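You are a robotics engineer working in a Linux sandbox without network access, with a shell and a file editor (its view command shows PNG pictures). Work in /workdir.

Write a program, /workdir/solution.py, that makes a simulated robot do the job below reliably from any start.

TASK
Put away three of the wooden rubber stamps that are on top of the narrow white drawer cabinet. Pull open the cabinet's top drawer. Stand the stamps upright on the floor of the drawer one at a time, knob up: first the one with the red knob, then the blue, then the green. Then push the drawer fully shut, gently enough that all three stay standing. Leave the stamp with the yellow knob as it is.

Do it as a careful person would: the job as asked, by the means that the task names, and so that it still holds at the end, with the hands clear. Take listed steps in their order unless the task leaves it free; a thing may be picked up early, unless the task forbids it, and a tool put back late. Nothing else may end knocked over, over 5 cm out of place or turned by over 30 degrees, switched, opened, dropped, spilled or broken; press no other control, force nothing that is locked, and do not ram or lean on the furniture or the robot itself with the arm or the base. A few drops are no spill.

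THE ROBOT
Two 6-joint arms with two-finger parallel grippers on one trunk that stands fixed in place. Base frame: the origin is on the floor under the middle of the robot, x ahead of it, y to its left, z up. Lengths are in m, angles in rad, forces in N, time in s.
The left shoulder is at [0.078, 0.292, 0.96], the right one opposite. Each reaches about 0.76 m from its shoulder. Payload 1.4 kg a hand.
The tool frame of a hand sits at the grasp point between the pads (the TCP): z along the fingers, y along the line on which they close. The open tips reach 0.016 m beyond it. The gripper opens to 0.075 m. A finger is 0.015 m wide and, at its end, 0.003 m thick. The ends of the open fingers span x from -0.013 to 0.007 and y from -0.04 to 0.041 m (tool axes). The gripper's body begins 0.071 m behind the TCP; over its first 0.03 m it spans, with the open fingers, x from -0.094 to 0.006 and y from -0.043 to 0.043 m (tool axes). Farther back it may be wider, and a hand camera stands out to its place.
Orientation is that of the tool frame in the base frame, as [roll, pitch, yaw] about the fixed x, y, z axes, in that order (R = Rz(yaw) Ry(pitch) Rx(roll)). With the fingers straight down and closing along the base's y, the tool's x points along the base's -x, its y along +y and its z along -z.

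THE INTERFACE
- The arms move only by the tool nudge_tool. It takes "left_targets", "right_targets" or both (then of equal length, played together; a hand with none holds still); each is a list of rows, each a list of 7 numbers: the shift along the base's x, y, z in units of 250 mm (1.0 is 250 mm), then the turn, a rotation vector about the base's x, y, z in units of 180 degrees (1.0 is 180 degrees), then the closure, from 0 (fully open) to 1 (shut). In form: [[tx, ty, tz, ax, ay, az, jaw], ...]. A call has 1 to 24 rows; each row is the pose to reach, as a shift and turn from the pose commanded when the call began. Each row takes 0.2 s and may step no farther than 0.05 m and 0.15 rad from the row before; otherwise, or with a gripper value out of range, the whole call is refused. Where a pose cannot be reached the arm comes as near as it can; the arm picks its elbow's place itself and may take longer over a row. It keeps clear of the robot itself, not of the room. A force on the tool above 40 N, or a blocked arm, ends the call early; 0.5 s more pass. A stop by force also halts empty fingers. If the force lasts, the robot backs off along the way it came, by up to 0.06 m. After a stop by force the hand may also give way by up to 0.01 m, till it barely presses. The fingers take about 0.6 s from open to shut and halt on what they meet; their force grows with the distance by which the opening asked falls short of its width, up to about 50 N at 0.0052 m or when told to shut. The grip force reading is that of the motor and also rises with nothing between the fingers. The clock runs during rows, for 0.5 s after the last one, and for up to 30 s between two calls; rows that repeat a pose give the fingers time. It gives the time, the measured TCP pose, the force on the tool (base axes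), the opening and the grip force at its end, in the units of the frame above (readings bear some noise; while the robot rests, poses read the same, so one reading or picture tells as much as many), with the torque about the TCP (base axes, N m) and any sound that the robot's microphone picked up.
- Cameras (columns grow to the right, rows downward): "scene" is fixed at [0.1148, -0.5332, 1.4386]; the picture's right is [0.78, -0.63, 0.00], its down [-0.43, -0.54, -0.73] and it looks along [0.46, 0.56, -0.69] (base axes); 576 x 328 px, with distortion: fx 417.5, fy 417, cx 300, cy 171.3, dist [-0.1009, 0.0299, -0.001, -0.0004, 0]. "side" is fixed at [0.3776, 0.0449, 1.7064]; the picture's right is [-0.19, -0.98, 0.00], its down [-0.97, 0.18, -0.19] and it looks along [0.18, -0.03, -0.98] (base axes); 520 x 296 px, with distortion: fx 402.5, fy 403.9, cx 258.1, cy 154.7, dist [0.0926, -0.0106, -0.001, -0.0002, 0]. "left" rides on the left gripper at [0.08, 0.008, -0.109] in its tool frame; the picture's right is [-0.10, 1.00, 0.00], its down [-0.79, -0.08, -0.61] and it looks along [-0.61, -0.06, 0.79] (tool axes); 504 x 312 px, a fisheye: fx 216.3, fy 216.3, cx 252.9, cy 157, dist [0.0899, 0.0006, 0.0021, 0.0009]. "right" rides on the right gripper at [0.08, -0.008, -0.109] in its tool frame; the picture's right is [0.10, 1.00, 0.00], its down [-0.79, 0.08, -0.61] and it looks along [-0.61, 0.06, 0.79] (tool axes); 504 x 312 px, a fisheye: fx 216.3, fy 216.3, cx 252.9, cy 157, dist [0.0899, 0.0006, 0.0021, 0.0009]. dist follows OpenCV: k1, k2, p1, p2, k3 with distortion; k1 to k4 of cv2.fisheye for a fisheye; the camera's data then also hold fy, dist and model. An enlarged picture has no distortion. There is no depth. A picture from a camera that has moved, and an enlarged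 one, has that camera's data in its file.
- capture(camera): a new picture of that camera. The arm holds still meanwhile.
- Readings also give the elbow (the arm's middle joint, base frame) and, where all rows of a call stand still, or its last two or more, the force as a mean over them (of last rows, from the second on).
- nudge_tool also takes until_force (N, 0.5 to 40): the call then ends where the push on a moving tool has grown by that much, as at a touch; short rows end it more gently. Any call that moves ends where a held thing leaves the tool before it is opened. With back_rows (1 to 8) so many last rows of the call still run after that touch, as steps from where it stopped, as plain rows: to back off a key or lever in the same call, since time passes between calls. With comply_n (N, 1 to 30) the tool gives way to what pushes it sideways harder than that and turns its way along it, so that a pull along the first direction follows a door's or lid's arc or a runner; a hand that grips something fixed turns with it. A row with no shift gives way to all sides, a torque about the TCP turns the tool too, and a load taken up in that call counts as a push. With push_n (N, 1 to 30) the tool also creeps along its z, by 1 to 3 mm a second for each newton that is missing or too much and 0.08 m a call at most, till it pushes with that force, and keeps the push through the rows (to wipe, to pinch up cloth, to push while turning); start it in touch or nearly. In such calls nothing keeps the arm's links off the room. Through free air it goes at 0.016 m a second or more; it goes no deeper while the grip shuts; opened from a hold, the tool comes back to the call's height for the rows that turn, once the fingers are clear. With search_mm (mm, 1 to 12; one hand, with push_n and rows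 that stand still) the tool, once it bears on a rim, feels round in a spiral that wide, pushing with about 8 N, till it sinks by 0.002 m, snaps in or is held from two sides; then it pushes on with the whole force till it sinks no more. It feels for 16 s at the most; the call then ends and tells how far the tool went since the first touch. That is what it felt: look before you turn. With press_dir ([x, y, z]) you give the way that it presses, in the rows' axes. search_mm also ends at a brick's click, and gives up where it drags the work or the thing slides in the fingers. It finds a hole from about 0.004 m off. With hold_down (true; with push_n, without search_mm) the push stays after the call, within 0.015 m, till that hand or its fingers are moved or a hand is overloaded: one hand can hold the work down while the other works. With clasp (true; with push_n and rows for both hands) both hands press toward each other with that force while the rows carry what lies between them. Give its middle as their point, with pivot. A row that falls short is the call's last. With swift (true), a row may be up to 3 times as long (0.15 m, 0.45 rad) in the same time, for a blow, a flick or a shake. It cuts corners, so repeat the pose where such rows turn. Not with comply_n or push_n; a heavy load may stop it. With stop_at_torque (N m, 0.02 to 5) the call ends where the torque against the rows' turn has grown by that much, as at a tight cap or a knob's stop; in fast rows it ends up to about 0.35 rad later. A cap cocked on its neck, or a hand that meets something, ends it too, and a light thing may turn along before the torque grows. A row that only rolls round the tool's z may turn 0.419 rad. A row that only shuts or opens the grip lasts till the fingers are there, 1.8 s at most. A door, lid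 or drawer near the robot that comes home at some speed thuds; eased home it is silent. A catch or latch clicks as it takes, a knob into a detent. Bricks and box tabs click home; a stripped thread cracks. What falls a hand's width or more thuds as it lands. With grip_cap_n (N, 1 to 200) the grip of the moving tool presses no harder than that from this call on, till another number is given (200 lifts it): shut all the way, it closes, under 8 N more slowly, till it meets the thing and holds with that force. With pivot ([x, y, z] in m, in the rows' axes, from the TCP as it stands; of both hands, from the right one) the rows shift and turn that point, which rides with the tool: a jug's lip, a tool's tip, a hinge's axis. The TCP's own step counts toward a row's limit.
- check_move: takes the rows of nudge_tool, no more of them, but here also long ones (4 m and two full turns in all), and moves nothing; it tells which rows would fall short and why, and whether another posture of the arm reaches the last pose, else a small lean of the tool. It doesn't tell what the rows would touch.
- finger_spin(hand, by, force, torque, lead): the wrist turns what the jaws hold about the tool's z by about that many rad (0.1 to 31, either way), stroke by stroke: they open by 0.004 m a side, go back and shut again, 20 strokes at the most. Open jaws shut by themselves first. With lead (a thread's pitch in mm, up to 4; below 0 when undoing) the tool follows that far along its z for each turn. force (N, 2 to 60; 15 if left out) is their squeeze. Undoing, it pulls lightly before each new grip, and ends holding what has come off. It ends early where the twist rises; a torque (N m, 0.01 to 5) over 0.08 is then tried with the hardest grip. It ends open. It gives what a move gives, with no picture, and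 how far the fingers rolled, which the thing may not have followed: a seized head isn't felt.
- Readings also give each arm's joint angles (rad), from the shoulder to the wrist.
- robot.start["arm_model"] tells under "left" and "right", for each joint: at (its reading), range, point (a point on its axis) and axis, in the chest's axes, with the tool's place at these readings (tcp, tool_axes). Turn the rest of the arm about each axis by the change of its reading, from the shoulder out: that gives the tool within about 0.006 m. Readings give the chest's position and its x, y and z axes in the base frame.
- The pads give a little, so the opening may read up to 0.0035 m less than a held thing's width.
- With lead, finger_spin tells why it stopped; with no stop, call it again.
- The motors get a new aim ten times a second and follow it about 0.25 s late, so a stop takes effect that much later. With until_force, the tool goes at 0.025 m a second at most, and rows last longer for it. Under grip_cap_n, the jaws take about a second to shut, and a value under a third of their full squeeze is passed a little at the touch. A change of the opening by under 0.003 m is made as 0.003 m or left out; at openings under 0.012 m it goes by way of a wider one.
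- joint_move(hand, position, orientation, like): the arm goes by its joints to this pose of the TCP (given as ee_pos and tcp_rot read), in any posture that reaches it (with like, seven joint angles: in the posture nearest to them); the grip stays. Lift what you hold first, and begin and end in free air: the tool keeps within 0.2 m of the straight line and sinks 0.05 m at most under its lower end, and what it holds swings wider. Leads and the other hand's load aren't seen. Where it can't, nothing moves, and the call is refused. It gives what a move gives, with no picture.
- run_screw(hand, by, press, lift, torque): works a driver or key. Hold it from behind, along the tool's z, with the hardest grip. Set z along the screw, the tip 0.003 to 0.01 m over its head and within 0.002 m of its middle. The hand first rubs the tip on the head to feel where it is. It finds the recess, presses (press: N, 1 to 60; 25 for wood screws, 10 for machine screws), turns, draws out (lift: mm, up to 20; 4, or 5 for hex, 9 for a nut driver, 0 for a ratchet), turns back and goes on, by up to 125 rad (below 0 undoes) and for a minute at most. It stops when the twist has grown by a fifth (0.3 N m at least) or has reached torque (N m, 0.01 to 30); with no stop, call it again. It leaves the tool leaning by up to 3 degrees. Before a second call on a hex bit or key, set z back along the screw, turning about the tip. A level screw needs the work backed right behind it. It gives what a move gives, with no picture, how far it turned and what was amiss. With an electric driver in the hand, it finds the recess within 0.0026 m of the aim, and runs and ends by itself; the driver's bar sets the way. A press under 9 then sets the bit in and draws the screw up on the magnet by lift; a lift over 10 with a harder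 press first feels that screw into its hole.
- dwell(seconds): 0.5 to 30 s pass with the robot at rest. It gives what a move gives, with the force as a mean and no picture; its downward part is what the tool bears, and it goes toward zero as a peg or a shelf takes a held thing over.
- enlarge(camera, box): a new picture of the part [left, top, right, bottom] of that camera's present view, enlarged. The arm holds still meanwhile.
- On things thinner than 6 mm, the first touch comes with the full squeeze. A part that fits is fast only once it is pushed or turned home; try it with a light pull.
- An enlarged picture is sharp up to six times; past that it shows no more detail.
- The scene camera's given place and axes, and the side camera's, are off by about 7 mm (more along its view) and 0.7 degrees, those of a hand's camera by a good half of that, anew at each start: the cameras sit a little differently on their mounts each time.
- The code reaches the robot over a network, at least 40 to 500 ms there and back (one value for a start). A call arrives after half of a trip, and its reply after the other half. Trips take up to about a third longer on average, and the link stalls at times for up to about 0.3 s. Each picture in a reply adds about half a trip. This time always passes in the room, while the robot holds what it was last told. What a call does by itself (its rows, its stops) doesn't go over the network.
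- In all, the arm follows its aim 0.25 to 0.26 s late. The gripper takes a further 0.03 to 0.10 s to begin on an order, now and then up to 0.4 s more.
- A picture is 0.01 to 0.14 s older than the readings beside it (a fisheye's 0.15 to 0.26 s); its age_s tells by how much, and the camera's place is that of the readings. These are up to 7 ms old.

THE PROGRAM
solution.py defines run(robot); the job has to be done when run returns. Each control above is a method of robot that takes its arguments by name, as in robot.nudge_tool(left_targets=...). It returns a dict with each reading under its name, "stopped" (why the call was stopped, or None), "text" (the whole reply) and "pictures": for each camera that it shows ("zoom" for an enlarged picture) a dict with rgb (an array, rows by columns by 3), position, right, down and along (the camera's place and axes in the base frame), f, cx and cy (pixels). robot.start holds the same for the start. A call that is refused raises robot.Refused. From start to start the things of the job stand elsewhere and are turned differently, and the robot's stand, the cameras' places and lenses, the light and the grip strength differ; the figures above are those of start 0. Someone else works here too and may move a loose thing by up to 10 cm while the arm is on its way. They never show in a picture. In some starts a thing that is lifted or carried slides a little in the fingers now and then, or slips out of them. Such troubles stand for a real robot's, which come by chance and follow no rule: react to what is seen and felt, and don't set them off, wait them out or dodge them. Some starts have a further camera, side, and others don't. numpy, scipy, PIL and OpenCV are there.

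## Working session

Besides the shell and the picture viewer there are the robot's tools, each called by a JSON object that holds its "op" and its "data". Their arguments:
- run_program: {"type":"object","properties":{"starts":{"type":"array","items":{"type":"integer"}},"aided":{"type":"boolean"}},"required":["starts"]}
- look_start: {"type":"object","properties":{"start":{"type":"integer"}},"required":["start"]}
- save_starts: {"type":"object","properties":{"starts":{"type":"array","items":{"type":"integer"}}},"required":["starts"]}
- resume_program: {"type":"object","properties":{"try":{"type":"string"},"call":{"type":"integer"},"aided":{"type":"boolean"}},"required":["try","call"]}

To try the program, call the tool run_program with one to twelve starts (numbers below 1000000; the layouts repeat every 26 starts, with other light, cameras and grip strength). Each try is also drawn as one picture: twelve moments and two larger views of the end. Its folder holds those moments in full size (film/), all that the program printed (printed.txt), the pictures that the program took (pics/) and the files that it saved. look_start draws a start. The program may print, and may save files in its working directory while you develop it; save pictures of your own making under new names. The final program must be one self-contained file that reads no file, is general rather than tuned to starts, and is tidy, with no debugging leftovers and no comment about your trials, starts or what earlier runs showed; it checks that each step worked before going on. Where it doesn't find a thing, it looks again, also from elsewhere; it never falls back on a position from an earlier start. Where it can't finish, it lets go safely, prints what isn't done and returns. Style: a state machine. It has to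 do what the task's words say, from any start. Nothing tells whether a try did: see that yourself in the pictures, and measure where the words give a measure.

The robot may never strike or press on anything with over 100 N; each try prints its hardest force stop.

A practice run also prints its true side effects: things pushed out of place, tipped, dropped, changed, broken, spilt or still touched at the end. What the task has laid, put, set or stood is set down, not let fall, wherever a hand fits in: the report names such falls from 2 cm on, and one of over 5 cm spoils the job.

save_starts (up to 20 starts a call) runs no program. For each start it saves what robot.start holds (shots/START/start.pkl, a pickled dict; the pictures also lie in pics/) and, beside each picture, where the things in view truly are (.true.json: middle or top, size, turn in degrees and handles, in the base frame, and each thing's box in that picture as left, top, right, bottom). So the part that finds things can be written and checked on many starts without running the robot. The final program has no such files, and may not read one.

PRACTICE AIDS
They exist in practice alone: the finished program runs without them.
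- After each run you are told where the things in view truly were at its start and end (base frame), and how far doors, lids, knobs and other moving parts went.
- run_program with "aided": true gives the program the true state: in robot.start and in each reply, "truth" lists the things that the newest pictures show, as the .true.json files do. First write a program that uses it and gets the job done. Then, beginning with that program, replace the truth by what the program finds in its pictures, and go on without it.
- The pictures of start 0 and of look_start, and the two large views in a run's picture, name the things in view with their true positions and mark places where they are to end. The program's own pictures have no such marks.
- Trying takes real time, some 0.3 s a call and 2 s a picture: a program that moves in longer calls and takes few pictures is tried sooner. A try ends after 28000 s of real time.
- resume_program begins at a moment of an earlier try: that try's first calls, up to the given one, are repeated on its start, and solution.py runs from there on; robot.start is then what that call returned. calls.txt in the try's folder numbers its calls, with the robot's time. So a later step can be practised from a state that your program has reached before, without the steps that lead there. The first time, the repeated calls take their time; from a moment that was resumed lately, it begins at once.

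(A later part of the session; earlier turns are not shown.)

{"op": "run_program", "data": {"starts": [984395,676941,85536,377736,80399,949570,227956,494513,715233,246836,922337,201757]}}

```text
start 984395: the program ran to its end; ended at 283 s after 141 calls; force stops 0; side effects: none; picture: runs/034_start984395/film.png
truly, at the start (base frame, m): top drawer middle [0.715, 0.03, 0.537], slid to 0.0 (shut 0.0, open 0.315); thanks stamp middle [0.63, 0.08, 0.648], turned 76.0 degrees; for you stamp middle [0.676, -0.028, 0.648], turned 61.0 degrees; hello stamp middle [0.641, -0.098, 0.648], turned 12.0 degrees; green-backed scouring sponge middle [0.53, 0.275, 0.756]; wooden gift tag middle [0.41, 0.405, 0.741], turned -85.0 degrees; paint brush middle [0.58, 0.346, 0.745], turned 3.0 degrees; paint pot lid middle [0.67, 0.285, 0.776], turned -90.0 degrees; paint pot middle [0.67, 0.285, 0.76], turned -90.0 degrees; wooden plaque middle [0.54, 0.435, 0.743], turned -86.0 degrees; wooden gift tag middle [0.415, 0.5, 0.741], turned -96.0 degrees
truly, at the end (base frame, m): top drawer middle [0.714, 0.03, 0.537], slid to 0.0002 (shut 0.0, open 0.315); thanks stamp middle [0.814, 0.09, 0.543], turned 114.0 degrees; for you stamp middle [0.785, 0.03, 0.543], turned 46.0 degrees; hello stamp middle [0.816, -0.031, 0.543], turned -19.0 degrees; wooden gift tag middle [0.41, 0.405, 0.741], turned -85.0 degrees; wooden gift tag middle [0.415, 0.5, 0.741], turned -96.0 degrees; green-backed scouring sponge middle [0.53, 0.275, 0.756]; wooden plaque middle [0.54, 0.435, 0.743], turned -86.0 degrees; paint brush middle [0.58, 0.346, 0.745], turned 3.0 degrees; paper folding stick middle [0.435, 0.625, 0.743], turned -4.0 degrees; eraser middle [0.55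, 0.56, 0.745], turned -22.0 degrees; paint pot lid middle [0.67, 0.285, 0.776], turned -90.0 degrees; paint pot middle [0.67, 0.285, 0.76], turned -90.0 degrees; glue stick cap middle [0.555, 0.635, 0.816], turned -90.0 degrees; glue stick middle [0.555, 0.635, 0.778], turned -90.0 degrees
truly, parts that move: top drawer slides from 0 (shut) to 315 (open) mm: 0 at the start, 0 to 262.1 on the way, 0.2 at the end; second drawer slides from 0 (shut) to 315 (open) mm: 0 at the start, 0 to 0 on the way, 0 at the end; third drawer slides from 0 (shut) to 315 (open) mm: 0 at the start, 0 to 0 on the way, 0 at the end; fourth drawer slides from 0 (shut) to 315 (open) mm: 0 at the start, 0 to 0 on the way, 0 at the end; gold ink pad lid turns from 0 (shut) to 120 (open) degrees: -0 at the start, -0 to -0 on the way, -0 at the end
The red, blue and green stamps stand in the top drawer, and it is shut.

start 676941: the program ran to its end; ended at 248 s after 144 calls; force stops 0; side effects: none; picture: runs/034_start676941/film.png
truly, at the start (base frame, m): top drawer middle [0.665, 0.03, 0.537], slid to 0.0 (shut 0.0, open 0.315); thanks stamp middle [0.574, 0.141, 0.648], turned 92.0 degrees; for you stamp middle [0.619, 0.088, 0.648], turned 108.0 degrees; hello stamp middle [0.585, -0.017, 0.648], turned 28.0 degrees; green-backed scouring sponge middle [0.48, 0.275, 0.756]; wooden gift tag middle [0.36, 0.405, 0.741], turned -85.0 degrees; paint brush middle [0.53, 0.346, 0.745], turned 3.0 degrees; paint pot lid middle [0.62, 0.285, 0.776], turned -90.0 degrees; wooden plaque middle [0.49, 0.435, 0.743], turned -86.0 degrees; paint pot middle [0.62, 0.285, 0.76], turned -90.0 degrees; wooden gift tag middle [0.365, 0.5, 0.741], turned -96.0 degrees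; rinsing jar middle [0.72, 0.285, 0.782], turned -90.0 degrees; eraser middle [0.5, 0.56, 0.745], turned -22.0 degrees; gold ink pad lid middle [0.69, 0.417, 0.755], turned to -0.0 degrees (shut 0.0, open 120.0); gold ink pad middle [0.694, 0.417, 0.746], turned -90.0 degrees; paper folding stick middle [0.385, 0.625, 0.743], turned -4.0 degrees
truly, at the end (base frame, m): top drawer middle [0.665, 0.03, 0.537], slid to 0.0001 (shut 0.0, open 0.315); thanks stamp middle [0.743, 0.086, 0.543], turned 116.0 degrees; for you stamp middle [0.704, 0.026, 0.543], turned 64.0 degrees; hello stamp middle [0.738, -0.033, 0.543], turned 20.0 degrees; wooden gift tag middle [0.36, 0.405, 0.741], turned -85.0 degrees; green-backed scouring sponge middle [0.48, 0.275, 0.756]; wooden gift tag middle [0.365, 0.5, 0.741], turned -96.0 degrees; wooden plaque middle [0.49, 0.435, 0.743], turned -86.0 degrees; paint brush middle [0.53, 0.346, 0.745], turned 3.0 degrees; paint pot lid middle [0.62, 0.285, 0.776], turned -90.0 degrees; eraser middle [0.5, 0.56, 0.745], turned -22.0 degrees; paint pot middle [0.62, 0.285, 0.76], turned -90.0 degrees; paper folding stick middle [0.385, 0.625, 0.743], turned -4.0 degrees; glue stick cap middle [0.505, 0.635, 0.816], turned -90.0 degrees; glue stick middle [0.505, 0.635, 0.778], turned -90.0 degrees; gold ink pad lid middle [0.69, 0.417, 0.755], turned to -0.0 degrees (shut 0.0, open 120.0)
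truly, parts that move: top drawer slides from 0 (shut) to 315 (open) mm: 0 at the start, 0 to 236.7 on the way, 0.1 at the end; gold ink pad lid turns from 0 (shut) to 120 (open) degrees: -0 at the start, -0 to -0 on the way, -0 at the end; second drawer slides from 0 (shut) to 315 (open) mm: 0 at the start, 0 to 0 on the way, 0 at the end; third drawer slides from 0 (shut) to 315 (open) mm: 0 at the start, 0 to 0 on the way, 0 at the end; fourth drawer slides from 0 (shut) to 315 (open) mm: 0 at the start, 0 to 0 on the way, 0 at the end; fifth drawer slides from 0 (shut) to 315 (open) mm: 0 at the start, 0 to 0 on the way, 0 at the end
The red, blue and green stamps stand in the top drawer, and it is shut.

start 85536: the program ran to its end; ended at 224 s after 141 calls; force stops 0; side effects: none; picture: runs/034_start85536/film.png
truly, at the start (base frame, m): top drawer middle [0.665, 0.03, 0.537], slid to 0.0 (shut 0.0, open 0.315); thanks stamp middle [0.628, 0.098, 0.648], turned -111.0 degrees; for you stamp middle [0.583, -0.001, 0.648], turned 96.0 degrees; hello stamp middle [0.58, -0.083, 0.648], turned -160.0 degrees; green-backed scouring sponge middle [0.48, 0.275, 0.756]; wooden gift tag middle [0.36, 0.405, 0.741], turned -85.0 degrees; paint brush middle [0.53, 0.346, 0.745], turned 3.0 degrees; paint pot lid middle [0.62, 0.285, 0.776], turned -90.0 degrees; paint pot middle [0.62, 0.285, 0.76], turned -90.0 degrees; wooden plaque middle [0.49, 0.435, 0.743], turned -86.0 degrees; wooden gift tag middle [0.365, 0.5, 0.741], turned -96.0 degrees; rinsing jar middle [0.72, 0.285, 0.782], turned -90.0 degrees; congrats stamp middle [0.708, 0.03, 0.648], turned -90.0 degrees
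truly, at the end (base frame, m): top drawer middle [0.665, 0.03, 0.537], slid to 0.0001 (shut 0.0, open 0.315); thanks stamp middle [0.735, 0.088, 0.543], turned -74.0 degrees; for you stamp middle [0.7, 0.032, 0.543], turned 55.0 degrees; hello stamp middle [0.734, -0.031, 0.543], turned 171.0 degrees; wooden gift tag middle [0.36, 0.405, 0.741], turned -85.0 degrees; green-backed scouring sponge middle [0.48, 0.275, 0.756]; wooden gift tag middle [0.365, 0.5, 0.741], turned -96.0 degrees; wooden plaque middle [0.49, 0.435, 0.743], turned -86.0 degrees; paint brush middle [0.53, 0.346, 0.745], turned 3.0 degrees; paint pot lid middle [0.62, 0.285, 0.776], turned -90.0 degrees; paint pot middle [0.62, 0.285, 0.76], turned -90.0 degrees; eraser middle [0.5, 0.56, 0.745], turned -22.0 degrees; paper folding stick middle [0.385, 0.625, 0.743], turned -4.0 degrees; glue stick cap middle [0.505, 0.635, 0.816], turned -90.0 degrees; glue stick middle [0.505, 0.635, 0.778], turned -90.0 degrees; gold ink pad lid middle [0.69, 0.417, 0.755], turned to -0.0 degrees (shut 0.0, open 120.0)
truly, parts that move: top drawer slides from 0 (shut) to 315 (open) mm: 0 at the start, 0 to 231.1 on the way, 0.1 at the end; gold ink pad lid turns from 0 (shut) to 120 (open) degrees: -0 at the start, -0 to -0 on the way, -0 at the end; second drawer slides from 0 (shut) to 315 (open) mm: 0 at the start, 0 to 0 on the way, 0 at the end; third drawer slides from 0 (shut) to 315 (open) mm: 0 at the start, 0 to 0 on the way, 0 at the end; fourth drawer slides from 0 (shut) to 315 (open) mm: 0 at the start, 0 to 0 on the way, 0 at the end; fifth drawer slides from 0 (shut) to 315 (open) mm: 0 at the start, 0 to 0 on the way, 0 at the end
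The red, blue and green stamps stand in the top drawer, and it is shut.

start 377736: the program ran to its end; ended at 251 s after 140 calls; force stops 0; side effects: none; picture: runs/034_start377736/film.png
truly, at the start (base frame, m): top drawer middle [0.715, 0.08, 0.537], slid to 0.0 (shut 0.0, open 0.315); thanks stamp middle [0.665, 0.193, 0.648], turned 174.0 degrees; for you stamp middle [0.617, 0.136, 0.648], turned 58.0 degrees; hello stamp middle [0.638, 0.002, 0.648], turned -101.0 degrees; green-backed scouring sponge middle [0.53, 0.325, 0.756]; wooden gift tag middle [0.41, 0.455, 0.741], turned -85.0 degrees; paint brush middle [0.58, 0.396, 0.745], turned 3.0 degrees; paint pot lid middle [0.67, 0.335, 0.776], turned -90.0 degrees; paint pot middle [0.67, 0.335, 0.76], turned -90.0 degrees; wooden plaque middle [0.54, 0.485, 0.743], turned -86.0 degrees; wooden gift tag middle [0.415, 0.55, 0.741], turned -96.0 degrees; rinsing jar middle [0.77, 0.335, 0.782], turned -90.0 degrees
truly, at the end (base frame, m): top drawer middle [0.715, 0.08, 0.537], slid to 0.0 (shut 0.0, open 0.315); thanks stamp middle [0.81, 0.139, 0.543], turned -170.0 degrees; for you stamp middle [0.773, 0.081, 0.543], turned 74.0 degrees; hello stamp middle [0.808, 0.02, 0.543], turned -123.0 degrees; wooden gift tag middle [0.41, 0.455, 0.741], turned -85.0 degrees; green-backed scouring sponge middle [0.53, 0.325, 0.756]; wooden gift tag middle [0.415, 0.55, 0.741], turned -96.0 degrees; wooden plaque middle [0.54, 0.485, 0.743], turned -86.0 degrees; paint brush middle [0.58, 0.396, 0.745], turned 3.0 degrees; paint pot lid middle [0.67, 0.335, 0.776], turned -90.0 degrees; paint pot middle [0.67, 0.335, 0.76], turned -90.0 degrees; eraser middle [0.55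, 0.61, 0.745], turned -22.0 degrees; paper folding stick middle [0.435, 0.675, 0.743], turned -4.0 degrees; glue stick cap middle [0.555, 0.685, 0.816], turned -90.0 degrees
truly, parts that move: top drawer slides from 0 (shut) to 315 (open) mm: 0 at the start, 0 to 256.9 on the way, 0 at the end; second drawer slides from 0 (shut) to 315 (open) mm: 0 at the start, 0 to 0 on the way, 0 at the end; third drawer slides from 0 (shut) to 315 (open) mm: 0 at the start, 0 to 0 on the way, 0 at the end; fourth drawer slides from 0 (shut) to 315 (open) mm: 0 at the start, 0 to 0 on the way, 0 at the end; gold ink pad lid turns from 0 (shut) to 120 (open) degrees: -0 at the start, -0 to -0 on the way, -0 at the end; fifth drawer slides from 0 (shut) to 315 (open) mm: 0 at the start, 0 to 0 on the way, 0 at the end
The red, blue and green stamps stand in the top drawer, and it is shut.

start 80399: the program ran to its end; ended at 221 s after 147 calls; force stops 0; side effects: none; picture: runs/034_start80399/film.png
truly, at the start (base frame, m): top drawer middle [0.715, 0.08, 0.537], slid to 0.0 (shut 0.0, open 0.315); thanks stamp middle [0.685, 0.112, 0.648], turned 6.0 degrees; for you stamp middle [0.621, 0.049, 0.648], turned 13.0 degrees; hello stamp middle [0.638, -0.038, 0.648], turned 58.0 degrees; green-backed scouring sponge middle [0.53, 0.325, 0.756]; wooden gift tag middle [0.41, 0.455, 0.741], turned -85.0 degrees; paint brush middle [0.58, 0.396, 0.745], turned 3.0 degrees; paint pot lid middle [0.67, 0.335, 0.776], turned -90.0 degrees; paint pot middle [0.67, 0.335, 0.76], turned -90.0 degrees; wooden plaque middle [0.54, 0.485, 0.743], turned -86.0 degrees; wooden gift tag middle [0.415, 0.55, 0.741], turned -96.0 degrees
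truly, at the end (base frame, m): top drawer middle [0.715, 0.08, 0.537], slid to 0.0 (shut 0.0, open 0.315); thanks stamp middle [0.818, 0.137, 0.543], turned 44.0 degrees; for you stamp middle [0.778, 0.079, 0.543], turned 5.0 degrees; hello stamp middle [0.814, 0.02, 0.543], turned 35.0 degrees; wooden gift tag middle [0.41, 0.455, 0.741], turned -85.0 degrees; green-backed scouring sponge middle [0.53, 0.325, 0.756]; wooden gift tag middle [0.415, 0.55, 0.741], turned -96.0 degrees; wooden plaque middle [0.54, 0.485, 0.743], turned -86.0 degrees; paint brush middle [0.58, 0.396, 0.745], turned 3.0 degrees; paint pot lid middle [0.67, 0.335, 0.776], turned -90.0 degrees; paint pot middle [0.67, 0.335, 0.76], turned -90.0 degrees; eraser middle [0.55, 0.61, 0.745], turned -22.0 degrees; paper folding stick middle [0.435, 0.675, 0.743], turned -4.0 degrees; glue stick cap middle [0.555, 0.685, 0.816], turned -90.0 degrees
truly, parts that move: top drawer slides from 0 (shut) to 315 (open) mm: 0 at the start, 0 to 259.7 on the way, 0 at the end; second drawer slides from 0 (shut) to 315 (open) mm: 0 at the start, 0 to 0 on the way, 0 at the end; third drawer slides from 0 (shut) to 315 (open) mm: 0 at the start, 0 to 0 on the way, 0 at the end; fourth drawer slides from 0 (shut) to 315 (open) mm: 0 at the start, 0 to 0 on the way, 0 at the end; gold ink pad lid turns from 0 (shut) to 120 (open) degrees: -0 at the start, -0 to -0 on the way, -0 at the end; fifth drawer slides from 0 (shut) to 315 (open) mm: 0 at the start, 0 to 0 on the way, 0 at the end
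The red, blue and green stamps stand in the top drawer, and it is shut.

start 949570: the program ran to its end; ended at 229 s after 144 calls; force stops 0; side effects: none; picture: runs/034_start949570/film.png
truly, at the start (base frame, m): top drawer middle [0.665, 0.03, 0.537], slid to 0.0 (shut 0.0, open 0.315); thanks stamp middle [0.573, 0.127, 0.648], turned -132.0 degrees; for you stamp middle [0.613, 0.043, 0.648], turned -37.0 degrees; hello stamp middle [0.624, -0.09, 0.648], turned -98.0 degrees; green-backed scouring sponge middle [0.48, 0.275, 0.756]; wooden gift tag middle [0.36, 0.405, 0.741], turned -85.0 degrees; paint brush middle [0.53, 0.346, 0.745], turned 3.0 degrees; paint pot lid middle [0.62, 0.285, 0.776], turned -90.0 degrees; wooden plaque middle [0.49, 0.435, 0.743], turned -86.0 degrees; paint pot middle [0.62, 0.285, 0.76], turned -90.0 degrees; wooden gift tag middle [0.365, 0.5, 0.741], turned -96.0 degrees; congrats stamp middle [0.688, 0.03, 0.648], turned -90.0 degrees; rinsing jar middle [0.72, 0.285, 0.782], turned -90.0 degrees; eraser middle [0.5, 0.56, 0.745], turned -22.0 degrees
truly, at the end (base frame, m): top drawer middle [0.664, 0.03, 0.537], slid to 0.0004 (shut 0.0, open 0.315); thanks stamp middle [0.722, 0.091, 0.543], turned -140.0 degrees; for you stamp middle [0.631, 0.028, 0.543], turned -21.0 degrees; hello stamp middle [0.725, -0.029, 0.543], turned -144.0 degrees; wooden gift tag middle [0.36, 0.405, 0.741], turned -85.0 degrees; green-backed scouring sponge middle [0.48, 0.275, 0.756]; wooden gift tag middle [0.365, 0.5, 0.741], turned -96.0 degrees; wooden plaque middle [0.49, 0.435, 0.743], turned -86.0 degrees; paint brush middle [0.53, 0.346, 0.745], turned 3.0 degrees; paint pot lid middle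 [0.62, 0.285, 0.776], turned -90.0 degrees; eraser middle [0.5, 0.56, 0.745], turned -22.0 degrees; paint pot middle [0.62, 0.285, 0.76], turned -90.0 degrees; paper folding stick middle [0.385, 0.625, 0.743], turned -4.0 degrees; glue stick cap middle [0.505, 0.635, 0.816], turned -90.0 degrees; glue stick middle [0.505, 0.635, 0.778], turned -90.0 degrees; gold ink pad lid middle [0.69, 0.417, 0.755], turned to -0.0 degrees (shut 0.0, open 120.0)
truly, parts that move: top drawer slides from 0 (shut) to 315 (open) mm: 0 at the start, 0 to 221.7 on the way, 0.4 at the end; second drawer slides from 0 (shut) to 315 (open) mm: 0 at the start, 0 to 0 on the way, 0 at the end; third drawer slides from 0 (shut) to 315 (open) mm: 0 at the start, 0 to 0 on the way, 0 at the end; fourth drawer slides from 0 (shut) to 315 (open) mm: 0 at the start, 0 to 0 on the way, 0 at the end; gold ink pad lid turns from 0 (shut) to 120 (open) degrees: -0 at the start, -0 to -0 on the way, -0 at the end
The red, blue and green stamps stand in the top drawer, and it is shut.

start 227956: the program ran to its end; ended at 227 s after 140 calls; force stops 0; side effects: none; picture: runs/034_start227956/film.png
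truly, at the start (base frame, m): top drawer middle [0.715, 0.08, 0.537], slid to 0.0 (shut 0.0, open 0.315); thanks stamp middle [0.634, 0.166, 0.648], turned 135.0 degrees; for you stamp middle [0.639, 0.092, 0.648], turned -151.0 degrees; hello stamp middle [0.688, 0.03, 0.648], turned -49.0 degrees; green-backed scouring sponge middle [0.53, 0.325, 0.756]; wooden gift tag middle [0.41, 0.455, 0.741], turned -85.0 degrees; paint brush middle [0.58, 0.396, 0.745], turned 3.0 degrees; paint pot lid middle [0.67, 0.335, 0.776], turned -90.0 degrees; paint pot middle [0.67, 0.335, 0.76], turned -90.0 degrees; wooden plaque middle [0.54, 0.485, 0.743], turned -86.0 degrees; wooden gift tag middle [0.415, 0.55, 0.741], turned -96.0 degrees
truly, at the end (base frame, m): top drawer middle [0.715, 0.08, 0.537], slid to 0.0 (shut 0.0, open 0.315); thanks stamp middle [0.808, 0.14, 0.543], turned 173.0 degrees; for you stamp middle [0.779, 0.076, 0.543], turned -159.0 degrees; hello stamp middle [0.743, 0.016, 0.543], turned -72.0 degrees; wooden gift tag middle [0.41, 0.455, 0.741], turned -85.0 degrees; green-backed scouring sponge middle [0.53, 0.325, 0.756]; wooden gift tag middle [0.415, 0.55, 0.741], turned -96.0 degrees; wooden plaque middle [0.54, 0.485, 0.743], turned -86.0 degrees; paint brush middle [0.58, 0.396, 0.745], turned 3.0 degrees; paint pot lid middle [0.67, 0.335, 0.776], turned -90.0 degrees; paint pot middle [0.67, 0.335, 0.76], turned -90.0 degrees; eraser middle [0.55, 0.61, 0.745], turned -22.0 degrees; paper folding stick middle [0.435, 0.675, 0.743], turned -4.0 degrees; glue stick cap middle [0.555, 0.685, 0.816], turned -90.0 degrees
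truly, parts that move: top drawer slides from 0 (shut) to 315 (open) mm: 0 at the start, 0 to 257.1 on the way, 0 at the end; second drawer slides from 0 (shut) to 315 (open) mm: 0 at the start, 0 to 0 on the way, 0 at the end; third drawer slides from 0 (shut) to 315 (open) mm: 0 at the start, 0 to 0 on the way, 0 at the end; fourth drawer slides from 0 (shut) to 315 (open) mm: 0 at the start, 0 to 0 on the way, 0 at the end; gold ink pad lid turns from 0 (shut) to 120 (open) degrees: -0 at the start, -0 to -0 on the way, -0 at the end
The red, blue and green stamps stand in the top drawer, and it is shut.

start 494513: the program ran to its end; ended at 268 s after 140 calls; force stops 0; side effects: none; picture: runs/034_start494513/film.png
truly, at the start (base frame, m): top drawer middle [0.715, 0.03, 0.537], slid to 0.0 (shut 0.0, open 0.315); thanks stamp middle [0.64, 0.069, 0.648], turned -156.0 degrees; for you stamp middle [0.66, 0.004, 0.648], turned -30.0 degrees; hello stamp middle [0.669, -0.086, 0.648], turned 74.0 degrees; green-backed scouring sponge middle [0.53, 0.275, 0.756]; wooden gift tag middle [0.41, 0.405, 0.741], turned -85.0 degrees; paint brush middle [0.58, 0.346, 0.745], turned 3.0 degrees; paint pot lid middle [0.67, 0.285, 0.776], turned -90.0 degrees; paint pot middle [0.67, 0.285, 0.76], turned -90.0 degrees; wooden plaque middle [0.54, 0.435, 0.743], turned -86.0 degrees; wooden gift tag middle [0.415, 0.5, 0.741], turned -96.0 degrees; rinsing jar middle [0.77, 0.285, 0.782], turned -90.0 degrees
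truly, at the end (base frame, m): top drawer middle [0.714, 0.03, 0.537], slid to 0.0001 (shut 0.0, open 0.315); thanks stamp middle [0.815, 0.089, 0.543], turned -118.0 degrees; for you stamp middle [0.782, 0.028, 0.543], turned -31.0 degrees; hello stamp middle [0.817, -0.033, 0.543], turned 37.0 degrees; wooden gift tag middle [0.41, 0.405, 0.741], turned -85.0 degrees; wooden gift tag middle [0.415, 0.5, 0.741], turned -96.0 degrees; green-backed scouring sponge middle [0.53, 0.275, 0.756]; wooden plaque middle [0.54, 0.435, 0.743], turned -86.0 degrees; paint brush middle [0.58, 0.346, 0.745], turned 3.0 degrees; paper folding stick middle [0.435, 0.625, 0.743], turned -4.0 degrees; eraser middle [0.55, 0.56, 0.745], turned -22.0 degrees; paint pot lid middle [0.67, 0.285, 0.776], turned -90.0 degrees; paint pot middle [0.67, 0.285, 0.76], turned -90.0 degrees; glue stick cap middle [0.555, 0.635, 0.816], turned -90.0 degrees; glue stick middle [0.555, 0.635, 0.778], turned -90.0 degrees
truly, parts that move: top drawer slides from 0 (shut) to 315 (open) mm: 0 at the start, 0 to 262 on the way, 0.1 at the end; second drawer slides from 0 (shut) to 315 (open) mm: 0 at the start, 0 to 0 on the way, 0 at the end; third drawer slides from 0 (shut) to 315 (open) mm: 0 at the start, 0 to 0 on the way, 0 at the end; fourth drawer slides from 0 (shut) to 315 (open) mm: 0 at the start, 0 to 0 on the way, 0 at the end; gold ink pad lid turns from 0 (shut) to 120 (open) degrees: -0 at the start, -0 to -0 on the way, -0 at the end; fifth drawer slides from 0 (shut) to 315 (open) mm: 0 at the start, 0 to 0 on the way, 0 at the end
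The red, blue and green stamps stand in the top drawer, and it is shut.

start 715233: the program ran to its end; ended at 241 s after 143 calls; force stops 0; side effects: none; picture: runs/034_start715233/film.png
truly, at the start (base frame, m): top drawer middle [0.715, 0.03, 0.537], slid to 0.0 (shut 0.0, open 0.315); thanks stamp middle [0.629, 0.113, 0.648], turned 55.0 degrees; for you stamp middle [0.686, 0.08, 0.648], turned -80.0 degrees; hello stamp middle [0.69, -0.055, 0.648], turned -42.0 degrees; green-backed scouring sponge middle [0.53, 0.275, 0.756]; wooden gift tag middle [0.41, 0.405, 0.741], turned -85.0 degrees; paint brush middle [0.58, 0.346, 0.745], turned 3.0 degrees; wooden plaque middle [0.54, 0.435, 0.743], turned -86.0 degrees; wooden gift tag middle [0.415, 0.5, 0.741], turned -96.0 degrees; paint pot lid middle [0.67, 0.285, 0.776], turned -90.0 degrees; paint pot middle [0.67, 0.285, 0.76], turned -90.0 degrees; eraser middle [0.55, 0.56, 0.745], turned -22.0 degrees
truly, at the end (base frame, m): top drawer middle [0.714, 0.03, 0.537], slid to 0.0004 (shut 0.0, open 0.315); thanks stamp middle [0.814, 0.092, 0.543], turned 93.0 degrees; for you stamp middle [0.799, 0.031, 0.543], turned -65.0 degrees; hello stamp middle [0.781, -0.026, 0.543], turned -93.0 degrees; wooden gift tag middle [0.41, 0.405, 0.741], turned -85.0 degrees; wooden gift tag middle [0.415, 0.5, 0.741], turned -96.0 degrees; green-backed scouring sponge middle [0.53, 0.275, 0.756]; wooden plaque middle [0.54, 0.435, 0.743], turned -86.0 degrees; paint brush middle [0.58, 0.346, 0.745], turned 3.0 degrees; paper folding stick middle [0.435, 0.625, 0.743], turned -4.0 degrees; eraser middle [0.55, 0.56, 0.745], turned -22.0 degrees; paint pot lid middle [0.67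, 0.285, 0.776], turned -90.0 degrees; paint pot middle [0.67, 0.285, 0.76], turned -90.0 degrees; glue stick cap middle [0.555, 0.635, 0.816], turned -90.0 degrees; glue stick middle [0.555, 0.635, 0.778], turned -90.0 degrees
truly, parts that move: top drawer slides from 0 (shut) to 315 (open) mm: 0 at the start, 0 to 260.1 on the way, 0.4 at the end; second drawer slides from 0 (shut) to 315 (open) mm: 0 at the start, 0 to 0 on the way, 0 at the end; third drawer slides from 0 (shut) to 315 (open) mm: 0 at the start, 0 to 0 on the way, 0 at the end; fourth drawer slides from 0 (shut) to 315 (open) mm: 0 at the start, 0 to 0 on the way, 0 at the end; gold ink pad lid turns from 0 (shut) to 120 (open) degrees: -0 at the start, -0 to -0 on the way, -0 at the end; fifth drawer slides from 0 (shut) to 315 (open) mm: 0 at the start, 0 to 0 on the way, 0 at the end
The red, blue and green stamps stand in the top drawer, and it is shut.

start 246836: the program ran to its end; ended at 286 s after 144 calls; force stops 0; side effects: none; picture: runs/034_start246836/film.png
truly, at the start (base frame, m): top drawer middle [0.715, 0.03, 0.537], slid to 0.0 (shut 0.0, open 0.315); thanks stamp middle [0.692, 0.089, 0.648], turned 91.0 degrees; for you stamp middle [0.653, 0.003, 0.648], turned -38.0 degrees; hello stamp middle [0.673, -0.09, 0.648], turned 2.0 degrees; green-backed scouring sponge middle [0.53, 0.275, 0.756]; wooden gift tag middle [0.41, 0.405, 0.741], turned -85.0 degrees; paint brush middle [0.58, 0.346, 0.745], turned 3.0 degrees; paint pot lid middle [0.67, 0.285, 0.776], turned -90.0 degrees; paint pot middle [0.67, 0.285, 0.76], turned -90.0 degrees; wooden plaque middle [0.54, 0.435, 0.743], turned -86.0 degrees; wooden gift tag middle [0.415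, 0.5, 0.741], turned -96.0 degrees; rinsing jar middle [0.77, 0.285, 0.782], turned -90.0 degrees
truly, at the end (base frame, m): top drawer middle [0.714, 0.03, 0.537], slid to 0.0002 (shut 0.0, open 0.315); thanks stamp middle [0.82, 0.091, 0.543], turned 128.0 degrees; for you stamp middle [0.785, 0.029, 0.543], turned -38.0 degrees; hello stamp middle [0.82, -0.031, 0.543], turned -36.0 degrees; wooden gift tag middle [0.41, 0.405, 0.741], turned -85.0 degrees; wooden gift tag middle [0.415, 0.5, 0.741], turned -96.0 degrees; green-backed scouring sponge middle [0.53, 0.275, 0.756]; wooden plaque middle [0.54, 0.435, 0.743], turned -86.0 degrees; paint brush middle [0.58, 0.346, 0.745], turned 3.0 degrees; paper folding stick middle [0.435, 0.625, 0.743], turned -4.0 degrees; eraser middle [0.55, 0.56, 0.745], turned -22.0 degrees; paint pot lid middle [0.67, 0.285, 0.776], turned -90.0 degrees; paint pot middle [0.67, 0.285, 0.76], turned -90.0 degrees; glue stick cap middle [0.555, 0.635, 0.816], turned -90.0 degrees; glue stick middle [0.555, 0.635, 0.778], turned -90.0 degrees
truly, parts that move: top drawer slides from 0 (shut) to 315 (open) mm: 0 at the start, 0 to 265.8 on the way, 0.2 at the end; second drawer slides from 0 (shut) to 315 (open) mm: 0 at the start, 0 to 0 on the way, 0 at the end; third drawer slides from 0 (shut) to 315 (open) mm: 0 at the start, 0 to 0 on the way, 0 at the end; fourth drawer slides from 0 (shut) to 315 (open) mm: 0 at the start, 0 to 0 on the way, 0 at the end; gold ink pad lid turns from 0 (shut) to 120 (open) degrees: -0 at the start, -0 to -0 on the way, -0 at the end
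The red, blue and green stamps stand in the top drawer, and it is shut.

start 922337: the program ran to its end; ended at 260 s after 148 calls; force stops 0; side effects: none; picture: runs/034_start922337/film.png
truly, at the start (base frame, m): top drawer middle [0.665, 0.08, 0.537], slid to 0.0 (shut 0.0, open 0.315); thanks stamp middle [0.601, 0.15, 0.648], turned -116.0 degrees; for you stamp middle [0.59, 0.005, 0.648], turned 43.0 degrees; hello stamp middle [0.645, -0.02, 0.648], turned -90.0 degrees; green-backed scouring sponge middle [0.48, 0.325, 0.756]; wooden gift tag middle [0.36, 0.455, 0.741], turned -85.0 degrees; paint brush middle [0.53, 0.396, 0.745], turned 3.0 degrees; paint pot lid middle [0.62, 0.335, 0.776], turned -90.0 degrees; wooden plaque middle [0.49, 0.485, 0.743], turned -86.0 degrees; paint pot middle [0.62, 0.335, 0.76], turned -90.0 degrees; wooden gift tag middle [0.365, 0.55, 0.741], turned -96.0 degrees; rinsing jar middle [0.72, 0.335, 0.782], turned -90.0 degrees; eraser middle [0.5, 0.61, 0.745], turned -22.0 degrees; gold ink pad lid middle [0.69, 0.467, 0.755], turned to -0.0 degrees (shut 0.0, open 120.0); gold ink pad middle [0.694, 0.467, 0.746], turned -90.0 degrees; paper folding stick middle [0.385, 0.675, 0.743], turned -4.0 degrees
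truly, at the end (base frame, m): top drawer middle [0.665, 0.08, 0.537], slid to 0.0 (shut 0.0, open 0.315); thanks stamp middle [0.741, 0.138, 0.543], turned -78.0 degrees; for you stamp middle [0.644, 0.077, 0.543], turned 58.0 degrees; hello stamp middle [0.741, 0.02, 0.543], turned -128.0 degrees; wooden gift tag middle [0.36, 0.455, 0.741], turned -85.0 degrees; green-backed scouring sponge middle [0.48, 0.325, 0.756]; wooden gift tag middle [0.365, 0.55, 0.741], turned -96.0 degrees; wooden plaque middle [0.49, 0.485, 0.743], turned -86.0 degrees; paint brush middle [0.53, 0.396, 0.745], turned 3.0 degrees; paint pot lid middle [0.62, 0.335, 0.776], turned -90.0 degrees; paint pot middle [0.62, 0.335, 0.76], turned -90.0 degrees; eraser middle [0.5, 0.61, 0.745], turned -22.0 degrees; paper folding stick middle [0.385, 0.675, 0.743], turned -4.0 degrees; glue stick cap middle [0.505, 0.685, 0.816], turned -90.0 degrees; glue stick middle [0.505, 0.685, 0.778], turned -90.0 degrees; rinsing jar middle [0.72, 0.335, 0.782], turned -90.0 degrees
truly, parts that move: top drawer slides from 0 (shut) to 315 (open) mm: 0 at the start, 0 to 236.2 on the way, 0 at the end; gold ink pad lid turns from 0 (shut) to 120 (open) degrees: -0 at the start, -0 to -0 on the way, -0 at the end; second drawer slides from 0 (shut) to 315 (open) mm: 0 at the start, 0 to 0 on the way, 0 at the end; third drawer slides from 0 (shut) to 315 (open) mm: 0 at the start, 0 to 0 on the way, 0 at the end; fourth drawer slides from 0 (shut) to 315 (open) mm: 0 at the start, 0 to 0 on the way, 0 at the end
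The red, blue and green stamps stand in the top drawer, and it is shut.

start 201757: the program ran to its end; ended at 234 s after 142 calls; force stops 0; side effects: none; picture: runs/034_start201757/film.png
truly, at the start (base frame, m): top drawer middle [0.715, 0.08, 0.537], slid to 0.0 (shut 0.0, open 0.315); thanks stamp middle [0.69, 0.139, 0.648], turned 19.0 degrees; for you stamp middle [0.634, 0.065, 0.648], turned 79.0 degrees; hello stamp middle [0.655, -0.025, 0.648], turned -134.0 degrees; green-backed scouring sponge middle [0.53, 0.325, 0.756]; wooden gift tag middle [0.41, 0.455, 0.741], turned -85.0 degrees; paint brush middle [0.58, 0.396, 0.745], turned 3.0 degrees; paint pot lid middle [0.67, 0.335, 0.776], turned -90.0 degrees; wooden plaque middle [0.54, 0.485, 0.743], turned -86.0 degrees; paint pot middle [0.67, 0.335, 0.76], turned -90.0 degrees; wooden gift tag middle [0.415, 0.55, 0.741], turned -96.0 degrees; rinsing jar middle [0.77, 0.335, 0.782], turned -90.0 degrees; eraser middle [0.55, 0.61, 0.745], turned -22.0 degrees
truly, at the end (base frame, m): top drawer middle [0.715, 0.08, 0.537], slid to 0.0 (shut 0.0, open 0.315); thanks stamp middle [0.815, 0.136, 0.543], turned 55.0 degrees; for you stamp middle [0.773, 0.081, 0.543], turned 124.0 degrees; hello stamp middle [0.811, 0.022, 0.543], turned -156.0 degrees; wooden gift tag middle [0.41, 0.455, 0.741], turned -85.0 degrees; green-backed scouring sponge middle [0.53, 0.325, 0.756]; wooden gift tag middle [0.415, 0.55, 0.741], turned -96.0 degrees; wooden plaque middle [0.54, 0.485, 0.743], turned -86.0 degrees; paint brush middle [0.58, 0.396, 0.745], turned 3.0 degrees; paint pot lid middle [0.67, 0.335, 0.776], turned -90.0 degrees; paint pot middle [0.67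, 0.335, 0.76], turned -90.0 degrees; eraser middle [0.55, 0.61, 0.745], turned -22.0 degrees; paper folding stick middle [0.435, 0.675, 0.743], turned -4.0 degrees; glue stick cap middle [0.555, 0.685, 0.816], turned -90.0 degrees
truly, parts that move: top drawer slides from 0 (shut) to 315 (open) mm: 0 at the start, 0 to 257.3 on the way, 0 at the end; second drawer slides from 0 (shut) to 315 (open) mm: 0 at the start, 0 to 0 on the way, 0 at the end; third drawer slides from 0 (shut) to 315 (open) mm: 0 at the start, 0 to 0 on the way, 0 at the end; fourth drawer slides from 0 (shut) to 315 (open) mm: 0 at the start, 0 to 0 on the way, 0 at the end; gold ink pad lid turns from 0 (shut) to 120 (open) degrees: -0 at the start, -0 to -0 on the way, -0 at the end; fifth drawer slides from 0 (shut) to 315 (open) mm: 0 at the start, 0 to 0 on the way, 0 at the end
The red, blue and green stamps stand in the top drawer, and it is shut.
```

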